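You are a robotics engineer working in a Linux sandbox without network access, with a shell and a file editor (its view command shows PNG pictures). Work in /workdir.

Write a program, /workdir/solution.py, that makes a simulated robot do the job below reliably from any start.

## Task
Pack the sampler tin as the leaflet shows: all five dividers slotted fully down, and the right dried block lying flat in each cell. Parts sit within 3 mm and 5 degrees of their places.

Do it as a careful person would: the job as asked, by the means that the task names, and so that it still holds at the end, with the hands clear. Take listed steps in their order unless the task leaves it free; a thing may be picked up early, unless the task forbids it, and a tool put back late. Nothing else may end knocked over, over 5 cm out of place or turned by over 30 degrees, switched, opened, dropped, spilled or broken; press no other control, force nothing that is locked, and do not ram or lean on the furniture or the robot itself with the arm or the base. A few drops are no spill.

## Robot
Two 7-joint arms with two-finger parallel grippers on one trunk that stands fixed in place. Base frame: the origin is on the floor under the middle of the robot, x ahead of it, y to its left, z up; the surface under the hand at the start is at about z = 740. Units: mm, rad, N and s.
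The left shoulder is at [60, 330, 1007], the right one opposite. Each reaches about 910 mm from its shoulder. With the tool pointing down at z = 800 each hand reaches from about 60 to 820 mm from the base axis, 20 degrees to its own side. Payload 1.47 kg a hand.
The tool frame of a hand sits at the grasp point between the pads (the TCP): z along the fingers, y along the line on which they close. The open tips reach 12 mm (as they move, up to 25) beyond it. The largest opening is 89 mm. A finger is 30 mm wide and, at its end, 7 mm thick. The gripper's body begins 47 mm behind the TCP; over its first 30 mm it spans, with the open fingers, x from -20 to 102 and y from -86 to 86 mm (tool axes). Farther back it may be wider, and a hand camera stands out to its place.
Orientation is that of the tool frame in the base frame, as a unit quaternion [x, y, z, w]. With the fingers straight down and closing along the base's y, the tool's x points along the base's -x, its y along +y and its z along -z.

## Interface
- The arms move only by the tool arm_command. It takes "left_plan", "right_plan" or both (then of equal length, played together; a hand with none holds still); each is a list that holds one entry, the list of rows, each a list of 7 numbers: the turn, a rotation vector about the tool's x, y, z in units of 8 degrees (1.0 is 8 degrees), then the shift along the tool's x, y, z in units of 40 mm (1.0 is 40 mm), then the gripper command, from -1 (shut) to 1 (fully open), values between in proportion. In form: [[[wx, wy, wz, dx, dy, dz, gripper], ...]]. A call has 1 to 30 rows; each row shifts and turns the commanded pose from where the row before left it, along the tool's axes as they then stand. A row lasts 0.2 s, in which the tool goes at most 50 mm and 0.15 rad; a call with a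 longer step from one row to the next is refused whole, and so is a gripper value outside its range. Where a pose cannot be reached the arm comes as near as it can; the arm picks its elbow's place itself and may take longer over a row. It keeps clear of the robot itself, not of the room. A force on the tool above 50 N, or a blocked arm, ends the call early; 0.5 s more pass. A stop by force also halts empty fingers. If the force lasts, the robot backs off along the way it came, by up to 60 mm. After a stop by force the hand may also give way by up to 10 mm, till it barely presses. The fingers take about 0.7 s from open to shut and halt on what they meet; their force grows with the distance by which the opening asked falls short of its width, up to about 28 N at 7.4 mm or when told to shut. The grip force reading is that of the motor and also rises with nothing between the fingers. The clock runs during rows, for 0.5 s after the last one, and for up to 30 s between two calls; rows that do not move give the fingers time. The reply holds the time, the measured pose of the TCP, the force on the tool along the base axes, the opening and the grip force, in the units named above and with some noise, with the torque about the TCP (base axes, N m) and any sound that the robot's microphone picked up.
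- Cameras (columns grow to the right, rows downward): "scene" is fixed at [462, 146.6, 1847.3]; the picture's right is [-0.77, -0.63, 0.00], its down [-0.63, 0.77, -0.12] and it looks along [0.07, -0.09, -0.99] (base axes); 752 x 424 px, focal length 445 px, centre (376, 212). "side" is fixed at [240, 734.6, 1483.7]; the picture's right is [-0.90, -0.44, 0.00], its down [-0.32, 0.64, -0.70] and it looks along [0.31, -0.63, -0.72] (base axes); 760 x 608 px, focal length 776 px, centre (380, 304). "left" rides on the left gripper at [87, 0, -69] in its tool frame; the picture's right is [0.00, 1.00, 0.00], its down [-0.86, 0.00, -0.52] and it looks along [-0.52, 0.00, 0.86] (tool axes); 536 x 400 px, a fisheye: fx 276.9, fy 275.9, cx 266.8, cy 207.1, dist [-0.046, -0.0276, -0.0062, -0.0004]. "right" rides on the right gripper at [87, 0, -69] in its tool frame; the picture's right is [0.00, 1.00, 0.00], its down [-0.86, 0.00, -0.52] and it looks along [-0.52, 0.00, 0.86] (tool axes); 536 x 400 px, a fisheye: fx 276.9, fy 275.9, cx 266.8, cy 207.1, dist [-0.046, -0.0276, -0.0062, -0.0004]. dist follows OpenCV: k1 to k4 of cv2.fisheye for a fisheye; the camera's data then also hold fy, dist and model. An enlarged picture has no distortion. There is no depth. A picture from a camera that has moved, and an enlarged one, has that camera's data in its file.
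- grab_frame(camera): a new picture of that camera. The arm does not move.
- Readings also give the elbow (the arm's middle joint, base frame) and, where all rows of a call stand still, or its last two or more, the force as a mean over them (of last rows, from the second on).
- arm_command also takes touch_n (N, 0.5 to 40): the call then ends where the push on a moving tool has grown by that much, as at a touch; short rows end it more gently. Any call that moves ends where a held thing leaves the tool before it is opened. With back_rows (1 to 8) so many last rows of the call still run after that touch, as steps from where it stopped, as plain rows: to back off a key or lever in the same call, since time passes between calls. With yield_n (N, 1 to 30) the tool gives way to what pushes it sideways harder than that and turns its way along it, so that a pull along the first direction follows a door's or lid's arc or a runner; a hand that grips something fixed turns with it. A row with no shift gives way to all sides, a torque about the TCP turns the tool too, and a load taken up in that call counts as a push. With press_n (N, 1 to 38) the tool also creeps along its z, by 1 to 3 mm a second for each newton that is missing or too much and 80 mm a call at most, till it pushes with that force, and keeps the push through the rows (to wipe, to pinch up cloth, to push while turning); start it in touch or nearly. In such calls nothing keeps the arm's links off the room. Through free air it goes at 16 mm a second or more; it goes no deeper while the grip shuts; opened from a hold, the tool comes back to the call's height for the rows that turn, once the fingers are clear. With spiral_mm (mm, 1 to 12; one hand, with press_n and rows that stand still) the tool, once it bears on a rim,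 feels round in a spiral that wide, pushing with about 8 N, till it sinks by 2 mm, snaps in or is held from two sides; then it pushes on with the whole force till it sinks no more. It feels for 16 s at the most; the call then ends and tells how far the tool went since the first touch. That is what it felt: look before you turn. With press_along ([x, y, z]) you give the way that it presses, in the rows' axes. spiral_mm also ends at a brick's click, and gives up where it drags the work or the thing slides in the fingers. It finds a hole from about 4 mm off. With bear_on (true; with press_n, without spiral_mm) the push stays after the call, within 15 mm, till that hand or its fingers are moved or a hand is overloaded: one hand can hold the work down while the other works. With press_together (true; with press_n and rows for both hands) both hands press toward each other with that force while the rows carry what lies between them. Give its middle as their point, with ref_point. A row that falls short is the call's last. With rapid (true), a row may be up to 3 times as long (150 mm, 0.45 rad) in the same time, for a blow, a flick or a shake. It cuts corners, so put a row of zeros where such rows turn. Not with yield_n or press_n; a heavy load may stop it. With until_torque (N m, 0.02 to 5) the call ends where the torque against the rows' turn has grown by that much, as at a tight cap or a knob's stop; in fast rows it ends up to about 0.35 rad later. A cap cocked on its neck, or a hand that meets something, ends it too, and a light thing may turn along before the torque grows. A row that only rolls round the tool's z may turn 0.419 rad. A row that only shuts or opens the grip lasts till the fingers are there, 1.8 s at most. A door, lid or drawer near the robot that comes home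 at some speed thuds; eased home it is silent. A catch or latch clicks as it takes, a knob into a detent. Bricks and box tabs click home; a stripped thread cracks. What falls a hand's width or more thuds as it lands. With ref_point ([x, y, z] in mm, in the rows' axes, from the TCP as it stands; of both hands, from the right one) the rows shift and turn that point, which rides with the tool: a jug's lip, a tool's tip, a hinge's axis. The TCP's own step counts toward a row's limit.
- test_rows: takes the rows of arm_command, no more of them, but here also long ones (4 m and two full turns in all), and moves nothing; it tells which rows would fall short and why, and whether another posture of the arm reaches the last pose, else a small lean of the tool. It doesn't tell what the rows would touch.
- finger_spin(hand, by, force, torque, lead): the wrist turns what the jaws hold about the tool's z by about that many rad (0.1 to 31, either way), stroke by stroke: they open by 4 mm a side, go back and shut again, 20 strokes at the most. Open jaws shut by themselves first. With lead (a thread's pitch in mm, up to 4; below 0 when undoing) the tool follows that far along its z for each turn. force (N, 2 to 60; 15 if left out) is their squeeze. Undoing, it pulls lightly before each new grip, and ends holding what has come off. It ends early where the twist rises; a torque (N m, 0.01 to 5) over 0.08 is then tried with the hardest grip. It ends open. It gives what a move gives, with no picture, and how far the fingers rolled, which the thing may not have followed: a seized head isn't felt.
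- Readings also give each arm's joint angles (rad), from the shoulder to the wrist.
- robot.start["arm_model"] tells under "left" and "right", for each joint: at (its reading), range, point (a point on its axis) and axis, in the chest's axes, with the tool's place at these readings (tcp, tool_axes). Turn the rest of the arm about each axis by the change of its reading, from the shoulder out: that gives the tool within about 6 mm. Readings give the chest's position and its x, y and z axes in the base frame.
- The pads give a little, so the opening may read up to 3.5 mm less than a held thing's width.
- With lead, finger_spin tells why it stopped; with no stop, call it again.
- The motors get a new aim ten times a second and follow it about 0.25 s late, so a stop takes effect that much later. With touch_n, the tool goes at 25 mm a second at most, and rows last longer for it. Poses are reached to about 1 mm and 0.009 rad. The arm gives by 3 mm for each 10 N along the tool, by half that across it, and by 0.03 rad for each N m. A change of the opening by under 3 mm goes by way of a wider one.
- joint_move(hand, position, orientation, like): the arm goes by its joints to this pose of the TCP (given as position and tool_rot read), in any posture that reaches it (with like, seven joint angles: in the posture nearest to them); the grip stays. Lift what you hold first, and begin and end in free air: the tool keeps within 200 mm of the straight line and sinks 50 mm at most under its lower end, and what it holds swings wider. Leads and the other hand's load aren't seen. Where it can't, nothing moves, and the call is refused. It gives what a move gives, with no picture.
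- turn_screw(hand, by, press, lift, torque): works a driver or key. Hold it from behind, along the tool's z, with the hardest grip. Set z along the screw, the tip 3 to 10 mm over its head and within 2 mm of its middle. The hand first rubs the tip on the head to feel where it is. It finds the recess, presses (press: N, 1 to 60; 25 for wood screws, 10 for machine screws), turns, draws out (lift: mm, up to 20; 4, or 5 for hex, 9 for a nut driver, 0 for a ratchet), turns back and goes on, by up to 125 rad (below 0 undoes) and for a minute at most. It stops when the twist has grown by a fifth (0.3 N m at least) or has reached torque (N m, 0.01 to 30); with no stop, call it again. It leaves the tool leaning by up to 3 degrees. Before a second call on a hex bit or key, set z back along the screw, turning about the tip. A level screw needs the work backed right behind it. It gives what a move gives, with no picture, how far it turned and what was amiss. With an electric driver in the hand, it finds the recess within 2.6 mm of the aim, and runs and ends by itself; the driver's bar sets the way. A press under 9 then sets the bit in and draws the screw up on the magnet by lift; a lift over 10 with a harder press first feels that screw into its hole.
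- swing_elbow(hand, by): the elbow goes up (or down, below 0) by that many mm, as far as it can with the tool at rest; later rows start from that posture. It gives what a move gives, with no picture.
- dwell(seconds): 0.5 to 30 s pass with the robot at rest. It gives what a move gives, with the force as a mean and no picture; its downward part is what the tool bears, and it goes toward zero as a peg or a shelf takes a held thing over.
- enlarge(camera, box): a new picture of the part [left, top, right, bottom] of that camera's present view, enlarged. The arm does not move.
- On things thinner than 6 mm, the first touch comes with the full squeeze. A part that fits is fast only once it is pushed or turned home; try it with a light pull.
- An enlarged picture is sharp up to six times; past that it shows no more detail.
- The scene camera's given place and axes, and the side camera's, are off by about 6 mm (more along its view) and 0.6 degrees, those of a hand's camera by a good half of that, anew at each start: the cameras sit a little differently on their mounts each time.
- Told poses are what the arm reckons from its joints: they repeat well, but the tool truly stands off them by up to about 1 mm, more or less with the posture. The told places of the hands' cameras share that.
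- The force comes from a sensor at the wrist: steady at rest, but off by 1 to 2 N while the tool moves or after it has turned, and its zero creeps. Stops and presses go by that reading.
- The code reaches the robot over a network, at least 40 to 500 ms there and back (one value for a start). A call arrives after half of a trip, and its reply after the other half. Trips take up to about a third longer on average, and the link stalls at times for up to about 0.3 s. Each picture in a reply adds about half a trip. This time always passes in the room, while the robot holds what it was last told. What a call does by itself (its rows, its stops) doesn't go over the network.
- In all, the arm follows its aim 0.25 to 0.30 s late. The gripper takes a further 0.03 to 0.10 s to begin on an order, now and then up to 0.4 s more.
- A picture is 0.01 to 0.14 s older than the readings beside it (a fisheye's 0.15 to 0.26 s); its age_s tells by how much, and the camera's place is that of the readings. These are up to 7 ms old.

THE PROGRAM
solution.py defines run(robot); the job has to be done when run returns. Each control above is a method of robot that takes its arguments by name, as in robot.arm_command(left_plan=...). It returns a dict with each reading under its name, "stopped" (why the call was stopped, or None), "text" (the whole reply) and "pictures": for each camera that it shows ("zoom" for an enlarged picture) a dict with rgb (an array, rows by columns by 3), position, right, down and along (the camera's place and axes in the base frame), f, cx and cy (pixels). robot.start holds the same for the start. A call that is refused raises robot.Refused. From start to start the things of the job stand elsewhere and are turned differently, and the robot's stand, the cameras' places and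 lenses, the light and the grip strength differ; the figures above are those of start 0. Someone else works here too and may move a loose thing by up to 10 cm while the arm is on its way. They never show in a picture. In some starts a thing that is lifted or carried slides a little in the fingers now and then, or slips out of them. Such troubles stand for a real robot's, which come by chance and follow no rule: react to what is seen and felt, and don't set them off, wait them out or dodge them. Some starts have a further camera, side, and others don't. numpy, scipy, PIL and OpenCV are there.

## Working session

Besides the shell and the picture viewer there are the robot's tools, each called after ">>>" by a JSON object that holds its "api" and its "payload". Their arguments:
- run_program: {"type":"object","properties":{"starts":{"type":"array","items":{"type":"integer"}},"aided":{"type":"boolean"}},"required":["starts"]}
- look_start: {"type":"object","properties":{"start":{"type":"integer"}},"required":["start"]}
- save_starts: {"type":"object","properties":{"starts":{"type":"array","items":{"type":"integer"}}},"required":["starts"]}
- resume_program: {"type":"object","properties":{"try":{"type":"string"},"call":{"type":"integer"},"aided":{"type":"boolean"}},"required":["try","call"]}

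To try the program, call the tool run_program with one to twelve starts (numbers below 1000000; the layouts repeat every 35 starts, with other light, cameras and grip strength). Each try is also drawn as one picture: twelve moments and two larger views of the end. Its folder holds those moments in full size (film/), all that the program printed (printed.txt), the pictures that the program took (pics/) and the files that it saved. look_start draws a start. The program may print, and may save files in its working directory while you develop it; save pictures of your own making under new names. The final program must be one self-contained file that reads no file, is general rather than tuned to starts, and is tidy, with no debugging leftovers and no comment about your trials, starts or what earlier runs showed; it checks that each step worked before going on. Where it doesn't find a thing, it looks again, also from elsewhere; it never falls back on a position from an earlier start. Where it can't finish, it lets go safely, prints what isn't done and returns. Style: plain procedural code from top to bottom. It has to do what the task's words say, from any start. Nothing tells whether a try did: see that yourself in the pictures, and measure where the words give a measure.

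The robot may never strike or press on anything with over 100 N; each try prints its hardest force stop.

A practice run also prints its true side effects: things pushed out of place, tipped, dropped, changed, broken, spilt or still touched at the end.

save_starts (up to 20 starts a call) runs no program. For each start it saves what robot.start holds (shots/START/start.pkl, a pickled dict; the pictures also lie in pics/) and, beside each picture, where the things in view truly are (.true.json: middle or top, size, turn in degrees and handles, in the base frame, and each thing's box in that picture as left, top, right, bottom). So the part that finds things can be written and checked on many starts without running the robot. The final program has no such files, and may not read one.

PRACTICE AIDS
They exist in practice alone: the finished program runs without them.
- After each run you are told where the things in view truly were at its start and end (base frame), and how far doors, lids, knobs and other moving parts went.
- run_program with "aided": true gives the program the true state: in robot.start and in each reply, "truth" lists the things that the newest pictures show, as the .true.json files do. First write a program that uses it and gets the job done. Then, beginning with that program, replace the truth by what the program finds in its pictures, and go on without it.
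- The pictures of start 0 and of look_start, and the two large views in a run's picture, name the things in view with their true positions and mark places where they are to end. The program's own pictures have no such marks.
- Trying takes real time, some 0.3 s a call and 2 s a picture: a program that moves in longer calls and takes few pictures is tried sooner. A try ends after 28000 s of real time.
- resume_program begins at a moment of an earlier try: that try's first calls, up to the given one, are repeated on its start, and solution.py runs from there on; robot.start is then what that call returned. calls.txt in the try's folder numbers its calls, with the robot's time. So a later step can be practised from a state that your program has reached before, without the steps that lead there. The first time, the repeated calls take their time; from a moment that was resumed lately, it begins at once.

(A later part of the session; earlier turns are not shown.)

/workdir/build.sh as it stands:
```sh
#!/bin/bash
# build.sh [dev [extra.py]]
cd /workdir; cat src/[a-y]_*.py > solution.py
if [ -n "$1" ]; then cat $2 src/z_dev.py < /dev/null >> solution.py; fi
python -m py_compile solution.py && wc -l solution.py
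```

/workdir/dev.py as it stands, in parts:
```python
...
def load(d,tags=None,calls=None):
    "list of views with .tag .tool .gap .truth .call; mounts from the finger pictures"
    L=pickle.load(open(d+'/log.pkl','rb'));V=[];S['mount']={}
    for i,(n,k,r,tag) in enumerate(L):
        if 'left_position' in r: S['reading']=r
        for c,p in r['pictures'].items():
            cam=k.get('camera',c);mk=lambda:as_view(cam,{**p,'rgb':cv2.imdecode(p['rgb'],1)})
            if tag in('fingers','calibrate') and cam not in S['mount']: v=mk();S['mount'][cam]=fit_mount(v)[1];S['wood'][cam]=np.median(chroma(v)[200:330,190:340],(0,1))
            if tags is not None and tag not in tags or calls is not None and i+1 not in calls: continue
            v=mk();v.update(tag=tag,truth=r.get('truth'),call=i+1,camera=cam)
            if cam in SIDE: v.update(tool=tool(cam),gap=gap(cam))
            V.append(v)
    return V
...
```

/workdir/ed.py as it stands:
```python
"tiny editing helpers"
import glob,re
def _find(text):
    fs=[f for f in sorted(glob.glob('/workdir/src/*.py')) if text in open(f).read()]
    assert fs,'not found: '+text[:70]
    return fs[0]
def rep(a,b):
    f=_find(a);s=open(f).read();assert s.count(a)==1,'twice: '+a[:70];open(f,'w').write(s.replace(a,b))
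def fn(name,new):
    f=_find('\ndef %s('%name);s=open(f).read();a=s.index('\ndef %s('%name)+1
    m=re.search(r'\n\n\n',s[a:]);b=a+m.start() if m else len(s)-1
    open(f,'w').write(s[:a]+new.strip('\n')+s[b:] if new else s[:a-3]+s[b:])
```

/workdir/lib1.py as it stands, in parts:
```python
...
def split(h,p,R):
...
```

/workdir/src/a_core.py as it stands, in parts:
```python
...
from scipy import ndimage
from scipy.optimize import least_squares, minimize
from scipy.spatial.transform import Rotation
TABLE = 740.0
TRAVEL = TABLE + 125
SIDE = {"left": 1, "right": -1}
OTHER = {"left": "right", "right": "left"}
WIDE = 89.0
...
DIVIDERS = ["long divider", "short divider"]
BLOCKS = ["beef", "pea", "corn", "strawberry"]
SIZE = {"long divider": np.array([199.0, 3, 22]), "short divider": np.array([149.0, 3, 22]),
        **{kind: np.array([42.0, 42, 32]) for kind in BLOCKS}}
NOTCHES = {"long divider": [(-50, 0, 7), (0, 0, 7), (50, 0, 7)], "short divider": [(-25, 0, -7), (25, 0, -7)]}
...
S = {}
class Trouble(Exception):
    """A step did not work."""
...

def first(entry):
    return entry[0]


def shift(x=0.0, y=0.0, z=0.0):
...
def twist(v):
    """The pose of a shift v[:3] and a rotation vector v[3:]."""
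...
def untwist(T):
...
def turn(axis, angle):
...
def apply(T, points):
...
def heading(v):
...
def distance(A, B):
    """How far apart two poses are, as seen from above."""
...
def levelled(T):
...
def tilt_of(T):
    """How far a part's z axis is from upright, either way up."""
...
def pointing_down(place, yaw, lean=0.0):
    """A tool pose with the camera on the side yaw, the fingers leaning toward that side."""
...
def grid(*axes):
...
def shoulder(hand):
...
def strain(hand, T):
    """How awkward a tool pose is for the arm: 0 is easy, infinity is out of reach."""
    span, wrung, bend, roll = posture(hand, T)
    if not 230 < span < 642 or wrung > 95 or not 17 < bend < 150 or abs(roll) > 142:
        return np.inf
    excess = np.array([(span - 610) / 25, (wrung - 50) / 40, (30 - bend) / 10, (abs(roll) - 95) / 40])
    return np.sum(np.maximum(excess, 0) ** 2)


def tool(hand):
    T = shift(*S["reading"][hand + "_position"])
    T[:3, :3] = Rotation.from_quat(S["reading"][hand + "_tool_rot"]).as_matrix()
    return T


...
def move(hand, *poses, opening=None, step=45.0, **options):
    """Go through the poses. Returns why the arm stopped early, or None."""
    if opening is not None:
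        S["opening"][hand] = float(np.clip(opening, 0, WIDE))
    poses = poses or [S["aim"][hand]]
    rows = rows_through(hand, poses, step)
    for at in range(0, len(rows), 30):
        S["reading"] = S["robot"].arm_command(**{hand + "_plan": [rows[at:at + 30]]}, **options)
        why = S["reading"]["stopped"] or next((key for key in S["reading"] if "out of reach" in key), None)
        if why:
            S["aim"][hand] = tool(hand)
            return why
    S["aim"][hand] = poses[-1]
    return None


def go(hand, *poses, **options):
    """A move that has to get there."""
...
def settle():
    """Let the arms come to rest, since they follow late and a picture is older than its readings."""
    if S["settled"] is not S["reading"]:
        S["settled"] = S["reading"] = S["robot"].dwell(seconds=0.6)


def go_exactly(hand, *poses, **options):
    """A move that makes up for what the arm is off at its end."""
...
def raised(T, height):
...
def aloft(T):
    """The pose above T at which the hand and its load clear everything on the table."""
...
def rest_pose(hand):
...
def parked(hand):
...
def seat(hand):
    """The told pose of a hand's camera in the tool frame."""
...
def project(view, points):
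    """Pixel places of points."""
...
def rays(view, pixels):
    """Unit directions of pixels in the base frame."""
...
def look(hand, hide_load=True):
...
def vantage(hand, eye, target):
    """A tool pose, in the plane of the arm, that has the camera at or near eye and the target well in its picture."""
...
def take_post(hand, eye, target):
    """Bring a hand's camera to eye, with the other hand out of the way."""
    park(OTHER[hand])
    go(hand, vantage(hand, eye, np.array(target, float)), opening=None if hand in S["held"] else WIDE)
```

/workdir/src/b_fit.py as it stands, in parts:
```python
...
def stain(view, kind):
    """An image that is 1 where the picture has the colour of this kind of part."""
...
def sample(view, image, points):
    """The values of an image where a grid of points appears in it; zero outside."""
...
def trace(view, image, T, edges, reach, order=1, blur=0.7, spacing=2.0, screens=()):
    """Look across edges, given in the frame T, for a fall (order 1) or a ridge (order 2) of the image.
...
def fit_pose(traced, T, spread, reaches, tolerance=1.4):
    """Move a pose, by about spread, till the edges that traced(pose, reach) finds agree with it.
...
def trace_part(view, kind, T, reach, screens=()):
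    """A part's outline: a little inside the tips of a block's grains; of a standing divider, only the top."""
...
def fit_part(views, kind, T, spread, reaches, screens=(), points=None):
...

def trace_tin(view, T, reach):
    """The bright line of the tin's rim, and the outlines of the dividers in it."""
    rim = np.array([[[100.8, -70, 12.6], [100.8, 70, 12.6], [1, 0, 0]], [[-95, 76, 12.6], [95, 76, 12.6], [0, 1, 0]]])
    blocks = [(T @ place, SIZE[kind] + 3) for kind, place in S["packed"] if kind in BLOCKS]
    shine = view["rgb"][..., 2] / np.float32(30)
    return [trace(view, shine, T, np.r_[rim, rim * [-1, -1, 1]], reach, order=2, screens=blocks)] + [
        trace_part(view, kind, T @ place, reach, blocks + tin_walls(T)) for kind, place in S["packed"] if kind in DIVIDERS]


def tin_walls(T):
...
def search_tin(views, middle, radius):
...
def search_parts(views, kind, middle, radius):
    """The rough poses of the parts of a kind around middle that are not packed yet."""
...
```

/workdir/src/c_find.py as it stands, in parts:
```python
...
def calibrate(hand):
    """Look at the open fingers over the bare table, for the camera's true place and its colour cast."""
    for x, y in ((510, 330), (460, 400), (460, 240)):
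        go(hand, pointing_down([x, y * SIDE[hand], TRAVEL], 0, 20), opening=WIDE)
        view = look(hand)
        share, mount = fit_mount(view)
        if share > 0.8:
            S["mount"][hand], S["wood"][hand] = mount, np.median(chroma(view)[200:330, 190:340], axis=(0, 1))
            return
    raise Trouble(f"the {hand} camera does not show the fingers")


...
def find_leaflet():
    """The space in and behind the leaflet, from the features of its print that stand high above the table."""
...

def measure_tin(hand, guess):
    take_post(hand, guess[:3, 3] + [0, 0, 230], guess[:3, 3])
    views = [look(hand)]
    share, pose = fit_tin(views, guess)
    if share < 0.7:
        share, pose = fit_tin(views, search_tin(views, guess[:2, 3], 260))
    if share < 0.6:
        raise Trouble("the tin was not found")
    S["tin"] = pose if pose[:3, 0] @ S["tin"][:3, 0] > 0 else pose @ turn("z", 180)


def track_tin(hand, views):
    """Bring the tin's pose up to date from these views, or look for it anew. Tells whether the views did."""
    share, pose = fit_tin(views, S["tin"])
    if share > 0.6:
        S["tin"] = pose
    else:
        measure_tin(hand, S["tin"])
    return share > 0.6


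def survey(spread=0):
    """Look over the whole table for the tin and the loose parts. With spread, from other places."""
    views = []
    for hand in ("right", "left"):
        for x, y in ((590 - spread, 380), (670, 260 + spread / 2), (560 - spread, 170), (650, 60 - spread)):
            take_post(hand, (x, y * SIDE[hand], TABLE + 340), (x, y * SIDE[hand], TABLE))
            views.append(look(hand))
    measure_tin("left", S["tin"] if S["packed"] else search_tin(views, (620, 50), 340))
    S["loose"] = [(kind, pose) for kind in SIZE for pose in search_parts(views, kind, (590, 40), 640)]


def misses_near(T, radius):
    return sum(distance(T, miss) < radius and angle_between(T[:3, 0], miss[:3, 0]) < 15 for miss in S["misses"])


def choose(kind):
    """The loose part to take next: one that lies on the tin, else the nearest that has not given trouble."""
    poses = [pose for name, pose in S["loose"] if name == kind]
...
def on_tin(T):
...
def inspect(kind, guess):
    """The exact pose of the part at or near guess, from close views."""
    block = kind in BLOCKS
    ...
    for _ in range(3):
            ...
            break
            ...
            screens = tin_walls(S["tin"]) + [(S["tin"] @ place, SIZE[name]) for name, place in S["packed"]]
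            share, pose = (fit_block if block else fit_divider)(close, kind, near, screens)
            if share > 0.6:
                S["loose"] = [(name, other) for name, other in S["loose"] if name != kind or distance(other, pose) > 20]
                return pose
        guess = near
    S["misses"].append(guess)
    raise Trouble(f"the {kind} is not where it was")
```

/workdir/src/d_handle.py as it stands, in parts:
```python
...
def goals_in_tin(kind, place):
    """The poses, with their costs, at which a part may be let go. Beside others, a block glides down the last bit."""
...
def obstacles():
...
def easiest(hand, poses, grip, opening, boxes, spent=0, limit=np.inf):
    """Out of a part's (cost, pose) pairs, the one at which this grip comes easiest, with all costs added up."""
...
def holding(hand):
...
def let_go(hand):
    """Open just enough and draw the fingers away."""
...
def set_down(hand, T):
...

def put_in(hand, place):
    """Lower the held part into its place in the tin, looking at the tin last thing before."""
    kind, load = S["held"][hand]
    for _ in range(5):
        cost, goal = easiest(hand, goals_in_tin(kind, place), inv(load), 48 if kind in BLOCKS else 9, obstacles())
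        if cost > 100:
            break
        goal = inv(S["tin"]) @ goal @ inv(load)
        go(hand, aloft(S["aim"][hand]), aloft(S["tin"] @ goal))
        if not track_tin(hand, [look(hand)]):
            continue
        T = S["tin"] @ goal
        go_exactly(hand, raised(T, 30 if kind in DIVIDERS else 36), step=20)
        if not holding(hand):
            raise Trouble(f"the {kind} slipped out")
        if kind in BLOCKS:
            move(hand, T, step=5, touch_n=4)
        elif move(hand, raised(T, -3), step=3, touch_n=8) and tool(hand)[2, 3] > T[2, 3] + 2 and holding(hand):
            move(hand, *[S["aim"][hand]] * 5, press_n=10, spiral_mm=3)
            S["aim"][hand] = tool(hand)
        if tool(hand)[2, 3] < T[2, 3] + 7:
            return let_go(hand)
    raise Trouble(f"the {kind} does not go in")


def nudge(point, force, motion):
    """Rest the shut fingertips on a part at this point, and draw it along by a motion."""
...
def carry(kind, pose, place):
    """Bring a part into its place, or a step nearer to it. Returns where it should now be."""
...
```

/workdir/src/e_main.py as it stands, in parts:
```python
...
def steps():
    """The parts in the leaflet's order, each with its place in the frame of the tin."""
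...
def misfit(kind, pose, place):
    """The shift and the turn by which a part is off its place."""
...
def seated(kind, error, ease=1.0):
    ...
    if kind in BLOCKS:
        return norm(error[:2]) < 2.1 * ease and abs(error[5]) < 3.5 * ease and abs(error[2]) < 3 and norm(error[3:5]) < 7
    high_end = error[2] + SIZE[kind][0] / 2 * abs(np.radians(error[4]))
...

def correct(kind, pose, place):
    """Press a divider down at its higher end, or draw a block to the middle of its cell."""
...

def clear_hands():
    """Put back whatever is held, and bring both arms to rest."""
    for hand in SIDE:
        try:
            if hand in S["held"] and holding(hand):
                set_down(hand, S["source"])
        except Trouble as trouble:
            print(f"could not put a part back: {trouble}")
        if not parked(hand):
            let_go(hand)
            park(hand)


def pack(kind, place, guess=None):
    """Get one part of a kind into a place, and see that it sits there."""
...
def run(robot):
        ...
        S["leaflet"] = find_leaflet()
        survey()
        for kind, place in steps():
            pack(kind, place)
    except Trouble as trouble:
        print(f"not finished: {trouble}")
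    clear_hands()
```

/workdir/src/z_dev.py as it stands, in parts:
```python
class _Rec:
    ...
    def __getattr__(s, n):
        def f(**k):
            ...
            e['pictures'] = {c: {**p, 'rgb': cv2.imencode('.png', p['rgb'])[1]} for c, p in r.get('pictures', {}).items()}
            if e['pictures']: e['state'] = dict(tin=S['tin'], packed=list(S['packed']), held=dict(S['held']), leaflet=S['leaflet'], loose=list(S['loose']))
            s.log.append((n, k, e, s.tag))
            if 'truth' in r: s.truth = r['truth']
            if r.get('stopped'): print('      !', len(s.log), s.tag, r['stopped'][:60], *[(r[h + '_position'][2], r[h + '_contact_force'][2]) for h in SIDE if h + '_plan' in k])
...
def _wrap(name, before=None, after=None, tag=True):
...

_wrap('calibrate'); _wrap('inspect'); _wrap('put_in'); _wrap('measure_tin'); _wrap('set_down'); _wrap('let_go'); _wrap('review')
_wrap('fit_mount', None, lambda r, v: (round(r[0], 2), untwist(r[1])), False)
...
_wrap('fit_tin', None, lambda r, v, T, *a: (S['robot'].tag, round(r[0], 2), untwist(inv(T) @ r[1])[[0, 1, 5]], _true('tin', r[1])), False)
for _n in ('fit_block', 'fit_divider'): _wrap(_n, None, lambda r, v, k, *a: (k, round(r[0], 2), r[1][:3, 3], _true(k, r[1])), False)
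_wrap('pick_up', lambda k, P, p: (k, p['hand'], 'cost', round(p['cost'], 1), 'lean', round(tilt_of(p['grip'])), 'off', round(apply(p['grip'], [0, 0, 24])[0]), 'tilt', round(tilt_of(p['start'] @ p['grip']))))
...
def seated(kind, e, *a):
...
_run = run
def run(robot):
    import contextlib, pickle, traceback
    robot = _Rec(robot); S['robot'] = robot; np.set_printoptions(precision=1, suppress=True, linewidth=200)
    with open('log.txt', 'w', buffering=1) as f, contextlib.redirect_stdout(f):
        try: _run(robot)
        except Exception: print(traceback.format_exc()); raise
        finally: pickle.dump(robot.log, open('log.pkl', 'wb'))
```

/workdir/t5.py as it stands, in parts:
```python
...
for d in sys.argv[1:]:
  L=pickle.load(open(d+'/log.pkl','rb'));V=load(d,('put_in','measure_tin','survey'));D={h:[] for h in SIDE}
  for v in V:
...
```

View /workdir/v/a.png

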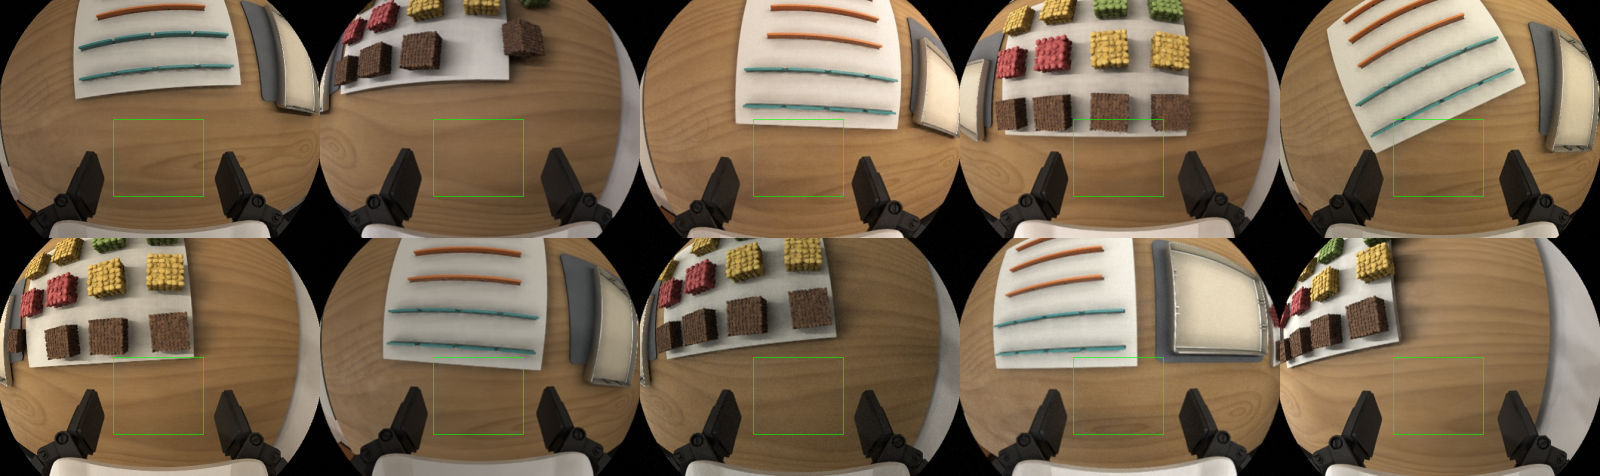

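```bash
cd /workdir && cp -r src src_011 && python - <<'E'
from ed import *
rep("from scipy.optimize import least_squares, minimize","from scipy.optimize import least_squares")
rep("""    excess = np.array([(span - 610) / 25, (wrung - 50) / 40, (30 - bend) / 10, (abs(roll) - 95) / 40])""",
"""    excess = [(span - 610) / 25, (310 - span) / 40, (wrung - 50) / 40, (30 - bend) / 10, (abs(roll) - 95) / 40]""")
rep("""        S["reading"] = S["robot"].arm_command(**{hand + "_plan": [rows[at:at + 30]]}, **options)
""","""        command("arm_command", **{hand + "_plan": [rows[at:at + 30]]}, **options)
""")
rep('''def tool(hand):''','''def command(control, **arguments):
    """Use one of the controls that move the robot, and keep its readings."""
    try:
        S["reading"] = getattr(S["robot"], control)(**arguments)
    except S["robot"].Refused as refusal:
        raise Trouble(f"{control} was refused: {refusal}") from refusal


def tool(hand):''')
rep('''        S["settled"] = S["reading"] = S["robot"].dwell(seconds=0.6)''','''        command("dwell", seconds=0.6)
        S["settled"] = S["reading"]''')
fn('park','''
def halfway(hand, T):
    """An easy pose between the rest pose and T."""
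    return shift(*shoulder(hand)) @ turn("z", heading(T[:3, 3] - shoulder(hand))) @ pointing_down([520, 0, -70], 0)


def park(hand):
    """Go to the rest pose, the last part by the joints, which keeps the elbow from swinging out sideways."""
    if parked(hand):
        return
    rest = rest_pose(hand)
    if S["aim"][hand][2, 3] < TRAVEL + 60:
        move(hand, aloft(S["aim"][hand]), halfway(hand, S["aim"][hand]))
    try:
        command("joint_move", hand=hand, position=rest[:3, 3].tolist(), like=[0, -0.4, 0, 2.4, 0, 1.2, 0],
                orientation=Rotation.from_matrix(rest[:3, :3]).as_quat().tolist())
        S["aim"][hand] = tool(hand)
    except Trouble as trouble:
        print(f"going another way: {trouble}")
    if not parked(hand):
        go(hand, rest)


def make_way(hand, T):
    """Get the other hand out of the way, and this one ready to go to T without its elbow standing out."""
    park(OTHER[hand])
    if parked(hand):
        go(hand, halfway(hand, T))
    elif SIDE[hand] * S["reading"][hand + "_elbow"][1] > 400:
        command("swing_elbow", hand=hand, by=40)
''')
rep('''    park(OTHER[hand])
    go(hand, vantage(hand, eye, np.array(target, float)), opening=None if hand in S["held"] else WIDE)''',
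'''    T = vantage(hand, eye, np.array(target, float))
    make_way(hand, T)
    go(hand, T, opening=None if hand in S["held"] else WIDE)''')
rep('''    park(OTHER[hand])
    go_exactly(hand, aloft(near)''','''    make_way(hand, T)
    go_exactly(hand, aloft(near)''')
rep('''    park(OTHER[hand])
    go_exactly(hand, aloft(T), raised(T, 10)''','''    make_way(hand, T)
    go_exactly(hand, aloft(T), raised(T, 10)''')
rep("((510, 330), (460, 400), (460, 240))","((500, 330), (470, 390), (470, 240))")
rep("[200:330, 190:340]","[265:335, 170:360]")
# dividers
fn('fit_divider','''
def cover(views, kind, T, screens):
    """By how many pixels those of its colour outnumber the others, where a part at this pose would show."""
    count = 0
    for view in views:
        eye, ways = view["pose"][:3, 3], rays(view, np.argwhere(view["clear"])[:, ::-1] + 0.5)
        shown = crosses(T, SIZE[kind], eye, 1000 * ways)
        ways, votes = ways[shown], 2 * stain(view, kind)[view["clear"] > 0][shown] - 1
        for box in screens:
            votes *= entry(*box, eye, ways) > entry(T, SIZE[kind], eye, ways)
        count += votes.sum()
    return count


def fit_divider(views, kind, near, screens):
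    """A divider's pose from close views: standing, or else lying with its notches on the proper side."""
    guesses = [raised(near, TABLE + height - near[2, 3]) @ turn("x", roll) for height in (3, 18, 33) for roll in (55, 90, 125)]
    lying = [fit_part(views, kind, guess, [15, 15, 15, 20, 10, 5], (14, 9, 5, 3, 2), screens) for guess in guesses]
    standing = fit_part(views, kind, near, [8, 8, 8, 0.01, 5, 3], (10, 6, 3, 2), screens)
    share, pose = max([standing] + [(share, pose) for share, pose in lying if share > 0.6 and tilt_of(pose) > 30],
                      key=lambda fit: fit[0] * cover(views, kind, fit[1], screens))
    if tilt_of(pose) < 30:
        return share, pose
    notches = np.array(NOTCHES[kind])[:, None] + grid([-1, 0, 1], [0], range(-3, 4)).reshape(-1, 3)
    return share, min(pose, pose @ turn("x", 180),
                      key=lambda T: sum(sample(view, stain(view, kind), apply(T, notches)).sum() for view in views))
''')
fn('crosses','''
def entry(T, size, eye, ways):
    """After how many of their lengths the ways from eye enter a box; infinity for those that miss it."""
    start, way = apply(inv(T), eye), ways @ T[:3, :3] + 1e-12
    a, b = (-np.array(size) / 2 - start) / way, (np.array(size) / 2 - start) / way
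    into = np.maximum(np.minimum(a, b).max(-1), 0)
    return np.where(into < np.maximum(a, b).min(-1), into, np.inf)


def crosses(T, size, eye, ways):
    return entry(T, size, eye, ways) < 1
''')
rep('''def first(entry):
    return entry[0]''','''def first(items):
    return items[0]''')
# tin
fn('trace_tin','''
def trace_tin(view, T, reach):
    """The bright lines of the tin's rim on its four sides, and the outlines of the dividers in it."""
    rim = np.array([[[100.8, -70, 12.6], [100.8, 70, 12.6], [1, 0, 0]], [[-95, 76, 12.6], [95, 76, 12.6], [0, 1, 0]]])
    blocks = [(T @ place, SIZE[kind] + 3) for kind, place in S["packed"] if kind in BLOCKS]
    shine = view["rgb"][..., 2] / np.float32(30)
    return [trace(view, shine, T, [side], reach, order=2, screens=blocks) for side in (*rim, *rim * [-1, -1, 1])] + [
        trace_part(view, kind, T @ place, reach, blocks + tin_walls(T)) for kind, place in S["packed"] if kind in DIVIDERS]
''')
fn('fit_tin','''
def fit_tin(views, T):
    """The share of the rim that was found, with the worst side counting half, and the tin's pose."""
    _, T = fit_pose(lambda pose, reach: [rows for view in views for rows in trace_tin(view, pose, reach)],
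                    T, [6, 6, 0.5, 0.2, 0.2, 4], (5, 3, 1.5))
    sides = [np.vstack(rows)[:, 7] > 0.5 for rows in zip(*[trace_tin(view, T, 1.2)[:4] for view in views])]
    whole = np.concatenate(sides)
    return (whole.sum() / max(len(whole), 50) + min((side.sum() + 8) / (len(side) + 8) for side in sides)) / 2, T
''')
fn('measure_tin','''
def measure_tin(hand, guess):
    """Look for the tin from above guess."""
    for height in (230, 290, 260):
        take_post(hand, guess[:3, 3] + [0, 0, height], guess[:3, 3])
        views = [look(hand)]
        share, pose = max(fit_tin(views, guess), fit_tin(views, search_tin(views, guess[:2, 3], 260)), key=first)
        if share > 0.65:
            S["tin"] = pose if pose[:3, 0] @ S["tin"][:3, 0] > 0 else pose @ turn("z", 180)
            return
        guess = pose if share > 0.4 else guess
    raise Trouble("the tin was not found")


def align(hand):
    """Turn a camera about the TCP till it shows the tin in one and the same place however the wrist is rolled."""
    middle, views = S["tin"][:3, 3], []
    posts = [[pointing_down(middle, heading(middle - shoulder(hand)), lean) @ shift(z=-220) @ turn("z", roll)
              for roll in (-80, 80, 0)] for lean in range(12, 57, 4)]
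    posts = min(posts, key=lambda poses: sum(strain(hand, T) for T in poses))
    make_way(hand, posts[0])
    for T in posts:
        go(hand, T)
        views.append(look(hand))
    seen = [(view, project(view, pose[:3, 3])) for view in views for share, pose in [fit_tin([view], S["tin"])] if share > 0.75]
    camera = seat(hand) @ S["mount"][hand]

    def scatter(v):
        spots = []
        for view, pixel in seen:
            pose = view["pose"] @ inv(camera) @ twist([0, 0, 0, *v]) @ camera
            way = rays({**view, "pose": pose}, pixel)
            spots.append(pose[:3, 3] + way * (middle[2] - pose[2, 3]) / way[2])
        return np.r_[np.ravel(spots - np.mean(spots, axis=0)), v @ camera[:3, :3] * [0.7, 0.7, 10]]

    if len(seen) > 1:
        S["mount"][hand] = inv(seat(hand)) @ twist([0, 0, 0, *least_squares(scatter, np.zeros(3)).x]) @ camera
''')
fn('track_tin','''
def track_tin(hand, views):
    """Bring the tin's pose up to date from these views, or else look for it anew."""
    share, pose = fit_tin(views, S["tin"])
    if share > 0.75:
        S["tin"] = pose
    else:
        measure_tin(hand, S["tin"])
''')
fn('put_in','''
def put_in(hand, place):
    """Lower the held part into its place in the tin, looking at the tin last thing before."""
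    kind, load = S["held"][hand]
    for _ in range(4):
        tin = S["tin"]
        cost, goal = easiest(hand, goals_in_tin(kind, place), inv(load), 48 if kind in BLOCKS else 9, obstacles())
        if cost > 100:
            break
        go(hand, aloft(S["aim"][hand]), aloft(goal @ inv(load)))
        track_tin(hand, [look(hand)])
        if distance(tin, S["tin"]) > 10:
            continue
        T = S["tin"] @ inv(tin) @ goal @ inv(load)
        go_exactly(hand, aloft(T), raised(T, 30 if kind in DIVIDERS else 40), step=20)
        if not holding(hand):
            raise Trouble(f"the {kind} slipped out")
        if kind in BLOCKS:
            move(hand, T, step=5, touch_n=4)
        elif move(hand, raised(T, -3), step=3, touch_n=8) and tool(hand)[2, 3] > T[2, 3] + 2 and holding(hand):
            move(hand, *[S["aim"][hand]] * 5, press_n=10, spiral_mm=3)
            S["aim"][hand] = tool(hand)
        if not holding(hand) or (tool(hand) @ load - S["tin"] @ place)[2, 3] < (18.5 if kind in BLOCKS else 7):
            return let_go(hand)
    raise Trouble(f"the {kind} does not go in")
''')
rep('''            share, pose = (fit_block if block else fit_divider)(close, kind, near, screens)
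            if share > 0.6:
''','''            share, pose = (fit_block if block else fit_divider)(close, kind, near, screens)
            if block and on_tin(pose) and tilt_of(pose) < 9 and abs((pose - S["tin"])[2, 3] - 7) < 3:
                flat = raised(levelled(pose), 7 - (pose - S["tin"])[2, 3])
                share, pose = fit_part(close, kind, flat, [3, 3, 0.3, 0.1, 0.1, 3], (5, 3, 3), screens)
            if share > 0.6:
''')
rep('''        survey()
        for kind, place in steps():
            pack(kind, place)
''','''        survey()
        for hand in ("right", "left"):
            align(hand)
        measure_tin("left", S["tin"])
        for kind, place in steps():
            pack(kind, place)
''')
rep("_wrap('calibrate');","_wrap('align', None, lambda r, h: (h, untwist(S['mount'][h]))); _wrap('calibrate');")
rep("e['state'] = dict(tin","e['state'] = dict(mount=dict(S['mount']), wood=dict(S['wood']), tin")
E
sed -i 's/\[200:330,190:340\]/[265:335,170:360]/' dev.py
python - <<'E'
s=open('/workdir/dev.py').read()
s=s.replace("            if tags is not None","            if r.get('state',{}).get('mount',{}).get(cam) is not None: S['mount'].update(r['state']['mount']);S['held']=r['state']['held']\n            if tags is not None")
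open('/workdir/dev.py','w').write(s)
E
cat > t8.py <<'E'
from dev import *
# divider fits against truth
for d in sys.argv[1:]:
  L=pickle.load(open(d+'/log.pkl','rb'));V=load(d,('inspect',));V=[v for v in V if len(L[v['call']-1][2]['state']['packed'])<5];o=[]
  for j in range(0,len(V)-1,2):
    W=V[j:j+2];S.update(L[W[0]['call']-1][2]['state']);kind=steps()[len(S['packed'])][0]
    mid=(W[0]['pose']+W[1]['pose'])/2;t0=time.time()
    near=min(search_parts(W,kind,mid[:2,3],220),key=lambda p:distance(p,mid),default=None)
    if near is None: o.append('none');continue
    sc=tin_walls(S['tin'])+[(S['tin']@p,SIZE[n]) for n,p in S['packed']]
    s,T=fit_divider(W,kind,near,sc);t=min([t for t in W[0]['truth'] if kind in t['name']],key=lambda t:norm(t['centre']-T[:3,3]))
    o.append('%.2f:%d/%d:%.1f'%(s,tilt_of(T),t['tilt'],norm(T[:3,3]-t['centre'])))
  print(d,*o,round(time.time()-t0,1))
E
python t8.py runs/011* runs/010*
```

```text
runs/011_start1 0.93:0/0:0.8 0.93:0/0:0.6 0.93:0/0:0.4 0.94:0/0:0.8 1.00:0/0:1.5 0.97:89/90:0.7 1.00:0/0:1.6 0.98:1/0:4.6 0.99:0/0:1.2 0.99:0/0:0.8 0.99:0/0:1.4 1.00:0/0:1.2 1.2
runs/011_start11 0.93:0/0:1.5 0.94:0/0:1.9 0.91:0/0:2.2 0.93:0/0:1.8 0.99:0/0:3.3 0.99:0/0:2.3 0.98:0/0:3.4 0.96:0/0:3.6 0.97:0/0:2.4 0.98:0/0:3.2 0.99:0/0:2.4 1.0
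runs/011_start18 0.93:0/0:1.2 0.94:0/0:1.1 0.94:0/0:1.0 0.92:0/0:0.3 0.99:0/0:2.7 1.00:0/0:1.8 0.99:0/0:2.7 1.00:0/0:1.6 0.99:0/0:2.1 1.00:0/0:1.5 0.9
runs/011_start41 0.92:0/0:0.5 0.94:0/0:0.9 0.91:0/0:1.0 0.94:0/0:0.5 0.96:0/0:1.5 1.00:0/0:0.6 0.98:0/0:1.5 0.99:0/0:0.4 0.95:0/0:1.8 0.99:0/0:0.9 0.8
runs/011_start48 0.93:0/0:1.1 0.92:0/0:1.3 0.91:0/0:0.7 0.94:0/0:1.2 0.92:0/0:1.3 0.92:0/0:1.3 0.93:0/0:1.3 0.91:0/0:1.8 0.96:0/0:2.4 1.00:0/0:1.0 0.97:0/0:2.3 0.98:0/0:0.6 0.94:0/0:1.8 0.98:0/0:0.6 0.8
runs/010_start1 0.92:0/0:0.7 0.94:0/0:1.2 0.94:0/0:0.6 0.93:0/0:1.1 0.98:0/0:1.5 1.00:0/0:0.5 0.99:0/0:1.3 1.00:0/0:1.3 0.99:0/0:1.3 1.00:0/0:0.1 1.2
runs/010_start14 0.90:0/0:1.4 0.93:0/0:0.9 0.93:0/0:1.0 0.93:0/0:0.4 0.98:0/0:1.9 1.00:0/0:1.5 0.96:0/0:1.5 0.99:0/0:0.8 0.99:0/0:1.5 1.00:0/0:1.6 1.1
```

```bash
cd /workdir && python - <<'E'
from ed import *
rep("abs(error[2]) < 3 and norm(error[3:5]) < 7","abs(error[2]) < 3 and norm(error[3:5]) < 9")
fn('clear_hands','''
def clear_hands():
    """Put back whatever is held, and bring both arms to rest."""
    for hand, attempt in itertools.product(SIDE, range(3)):
        try:
            if hand in S["held"] and holding(hand):
                set_down(hand, S["source"] if attempt < 2 else raised(tool(hand), TABLE + 25 - tool(hand)[2, 3]))
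            elif not parked(hand):
                let_go(hand)
            park(hand)
        except Trouble as trouble:
            print(f"the {hand} hand is not clear yet: {trouble}")
''')
fn('pack','''
def pack(kind, guess=None):
    """Get one more part of a kind into a place, and see that it sits there."""
    failures = corrections = 0
    free = [step for step in S["to do"] if step[0] == kind]
    for _ in range(24):
        try:
            if failures and guess is None:
                survey(30 * ((failures - 1) % 3))
            pose = inspect(kind, choose(kind) if guess is None else guess)
            _, place = min(free, key=lambda step: distance(S["tin"] @ step[1], pose) > 12)
            error = misfit(kind, pose, place)
            if seated(kind, error, 1 + 0.1 * corrections):
                S["packed"].append((kind, place))
                S["to do"] = [step for step in S["to do"] if step[1] is not place]
                return
            if seated(kind, error, 3) and corrections < 4:
                guess, corrections = correct(kind, pose, place), corrections + 1
            else:
                guess, corrections = carry(kind, pose, place), 0
        except Trouble as trouble:
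            print(f"trying again: {trouble}")
            guess, failures = None, failures + 1
            clear_hands()
    raise Trouble(f"a {kind} could not be packed")


def review(kinds):
    """Check the packed parts of these kinds once more, since the work on their neighbours may have shifted them."""
    for kind, place in [step for step in S["packed"] if step[0] in kinds]:
        S["packed"] = [step for step in S["packed"] if step[1] is not place]
        S["to do"].append((kind, place))
        pack(kind, S["tin"] @ place)


def prepare():
    """Calibrate the cameras, and find the leaflet, the tin and the parts."""
    for spread in (0, 30, 60):
        try:
            for hand in SIDE:
                park(hand)
                calibrate(hand)
            S["leaflet"] = find_leaflet()
            survey(spread)
            for hand in ("right", "left"):
                align(hand)
            return measure_tin("left", S["tin"])
        except Trouble as trouble:
            print(f"looking again: {trouble}")
    raise Trouble("the things on the table were not found")
''')
fn('run','''
def run(robot):
    S.update({"robot": robot, "reading": robot.start, "settled": None, "mount": {}, "wood": {}, "held": {},
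              "tin": np.eye(4), "leaflet": [], "loose": [], "packed": [], "misses": [], "to do": steps()})
    S.update(aim={hand: tool(hand) for hand in SIDE}, opening={hand: WIDE for hand in SIDE})
    try:
        prepare()
        for kinds in (DIVIDERS, BLOCKS):
            for kind in [kind for kind, _ in steps() if kind in kinds]:
                pack(kind)
            review(kinds)
    except Trouble as trouble:
        print(f"not finished: {trouble}; not in place: {', '.join(kind for kind, _ in S['to do'])}")
    finally:
        clear_hands()
''')
rep("packed=list(S['packed']),","packed=list(S['packed']), todo=list(S['to do']),")
rep("_wrap('review')","_wrap('review', lambda *a: (), None, False)")
rep("            if 'truth' in r:","            if n == 'swing_elbow': print('      ~', len(s.log), 'swing', s.log[-2][2].get(k['hand'] + '_elbow'), r[k['hand'] + '_elbow'])\n            if 'truth' in r:")
E
cat > sm.py <<'E'
"short summary of run logs"
import sys,re,numpy as np
for d in sys.argv[1:]:
    T=open(d+'/log.txt').read().splitlines();print('==',d,T[-2][:10])
    E={}
    for l in T:
        m=re.search(r'(fit_\w+) (\w+).*?(\d\.\d+) .*ERR \[(.*?)\] (\S+)',l)
        if m and float(m[3])>.65: E.setdefault(m[1],[]).append([float(x) for x in m[4].split()]+[float(m[5])])
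        if re.search(r'again|UNSEATED|relay|stand_up|not fini|Trace|Error|~|!!|blocked|not clear|another way',l): print('  ',' '.join(l.split())[:105])
    print('  ',*['%s rms %.1f max %.1f yaw %.1f;'%(k[4:],np.sqrt(np.mean(np.square(e)[:,:2])),np.abs(e)[:,:2].max(),np.abs(e)[:,3].max()) for k,e in E.items()],'touches',sum('put_in stopped' in l and 'force' in l for l in T),'measure',sum('measure_tin' in l for l in T)//2)
E
./build.sh dev
```

```text
1253 solution.py
```

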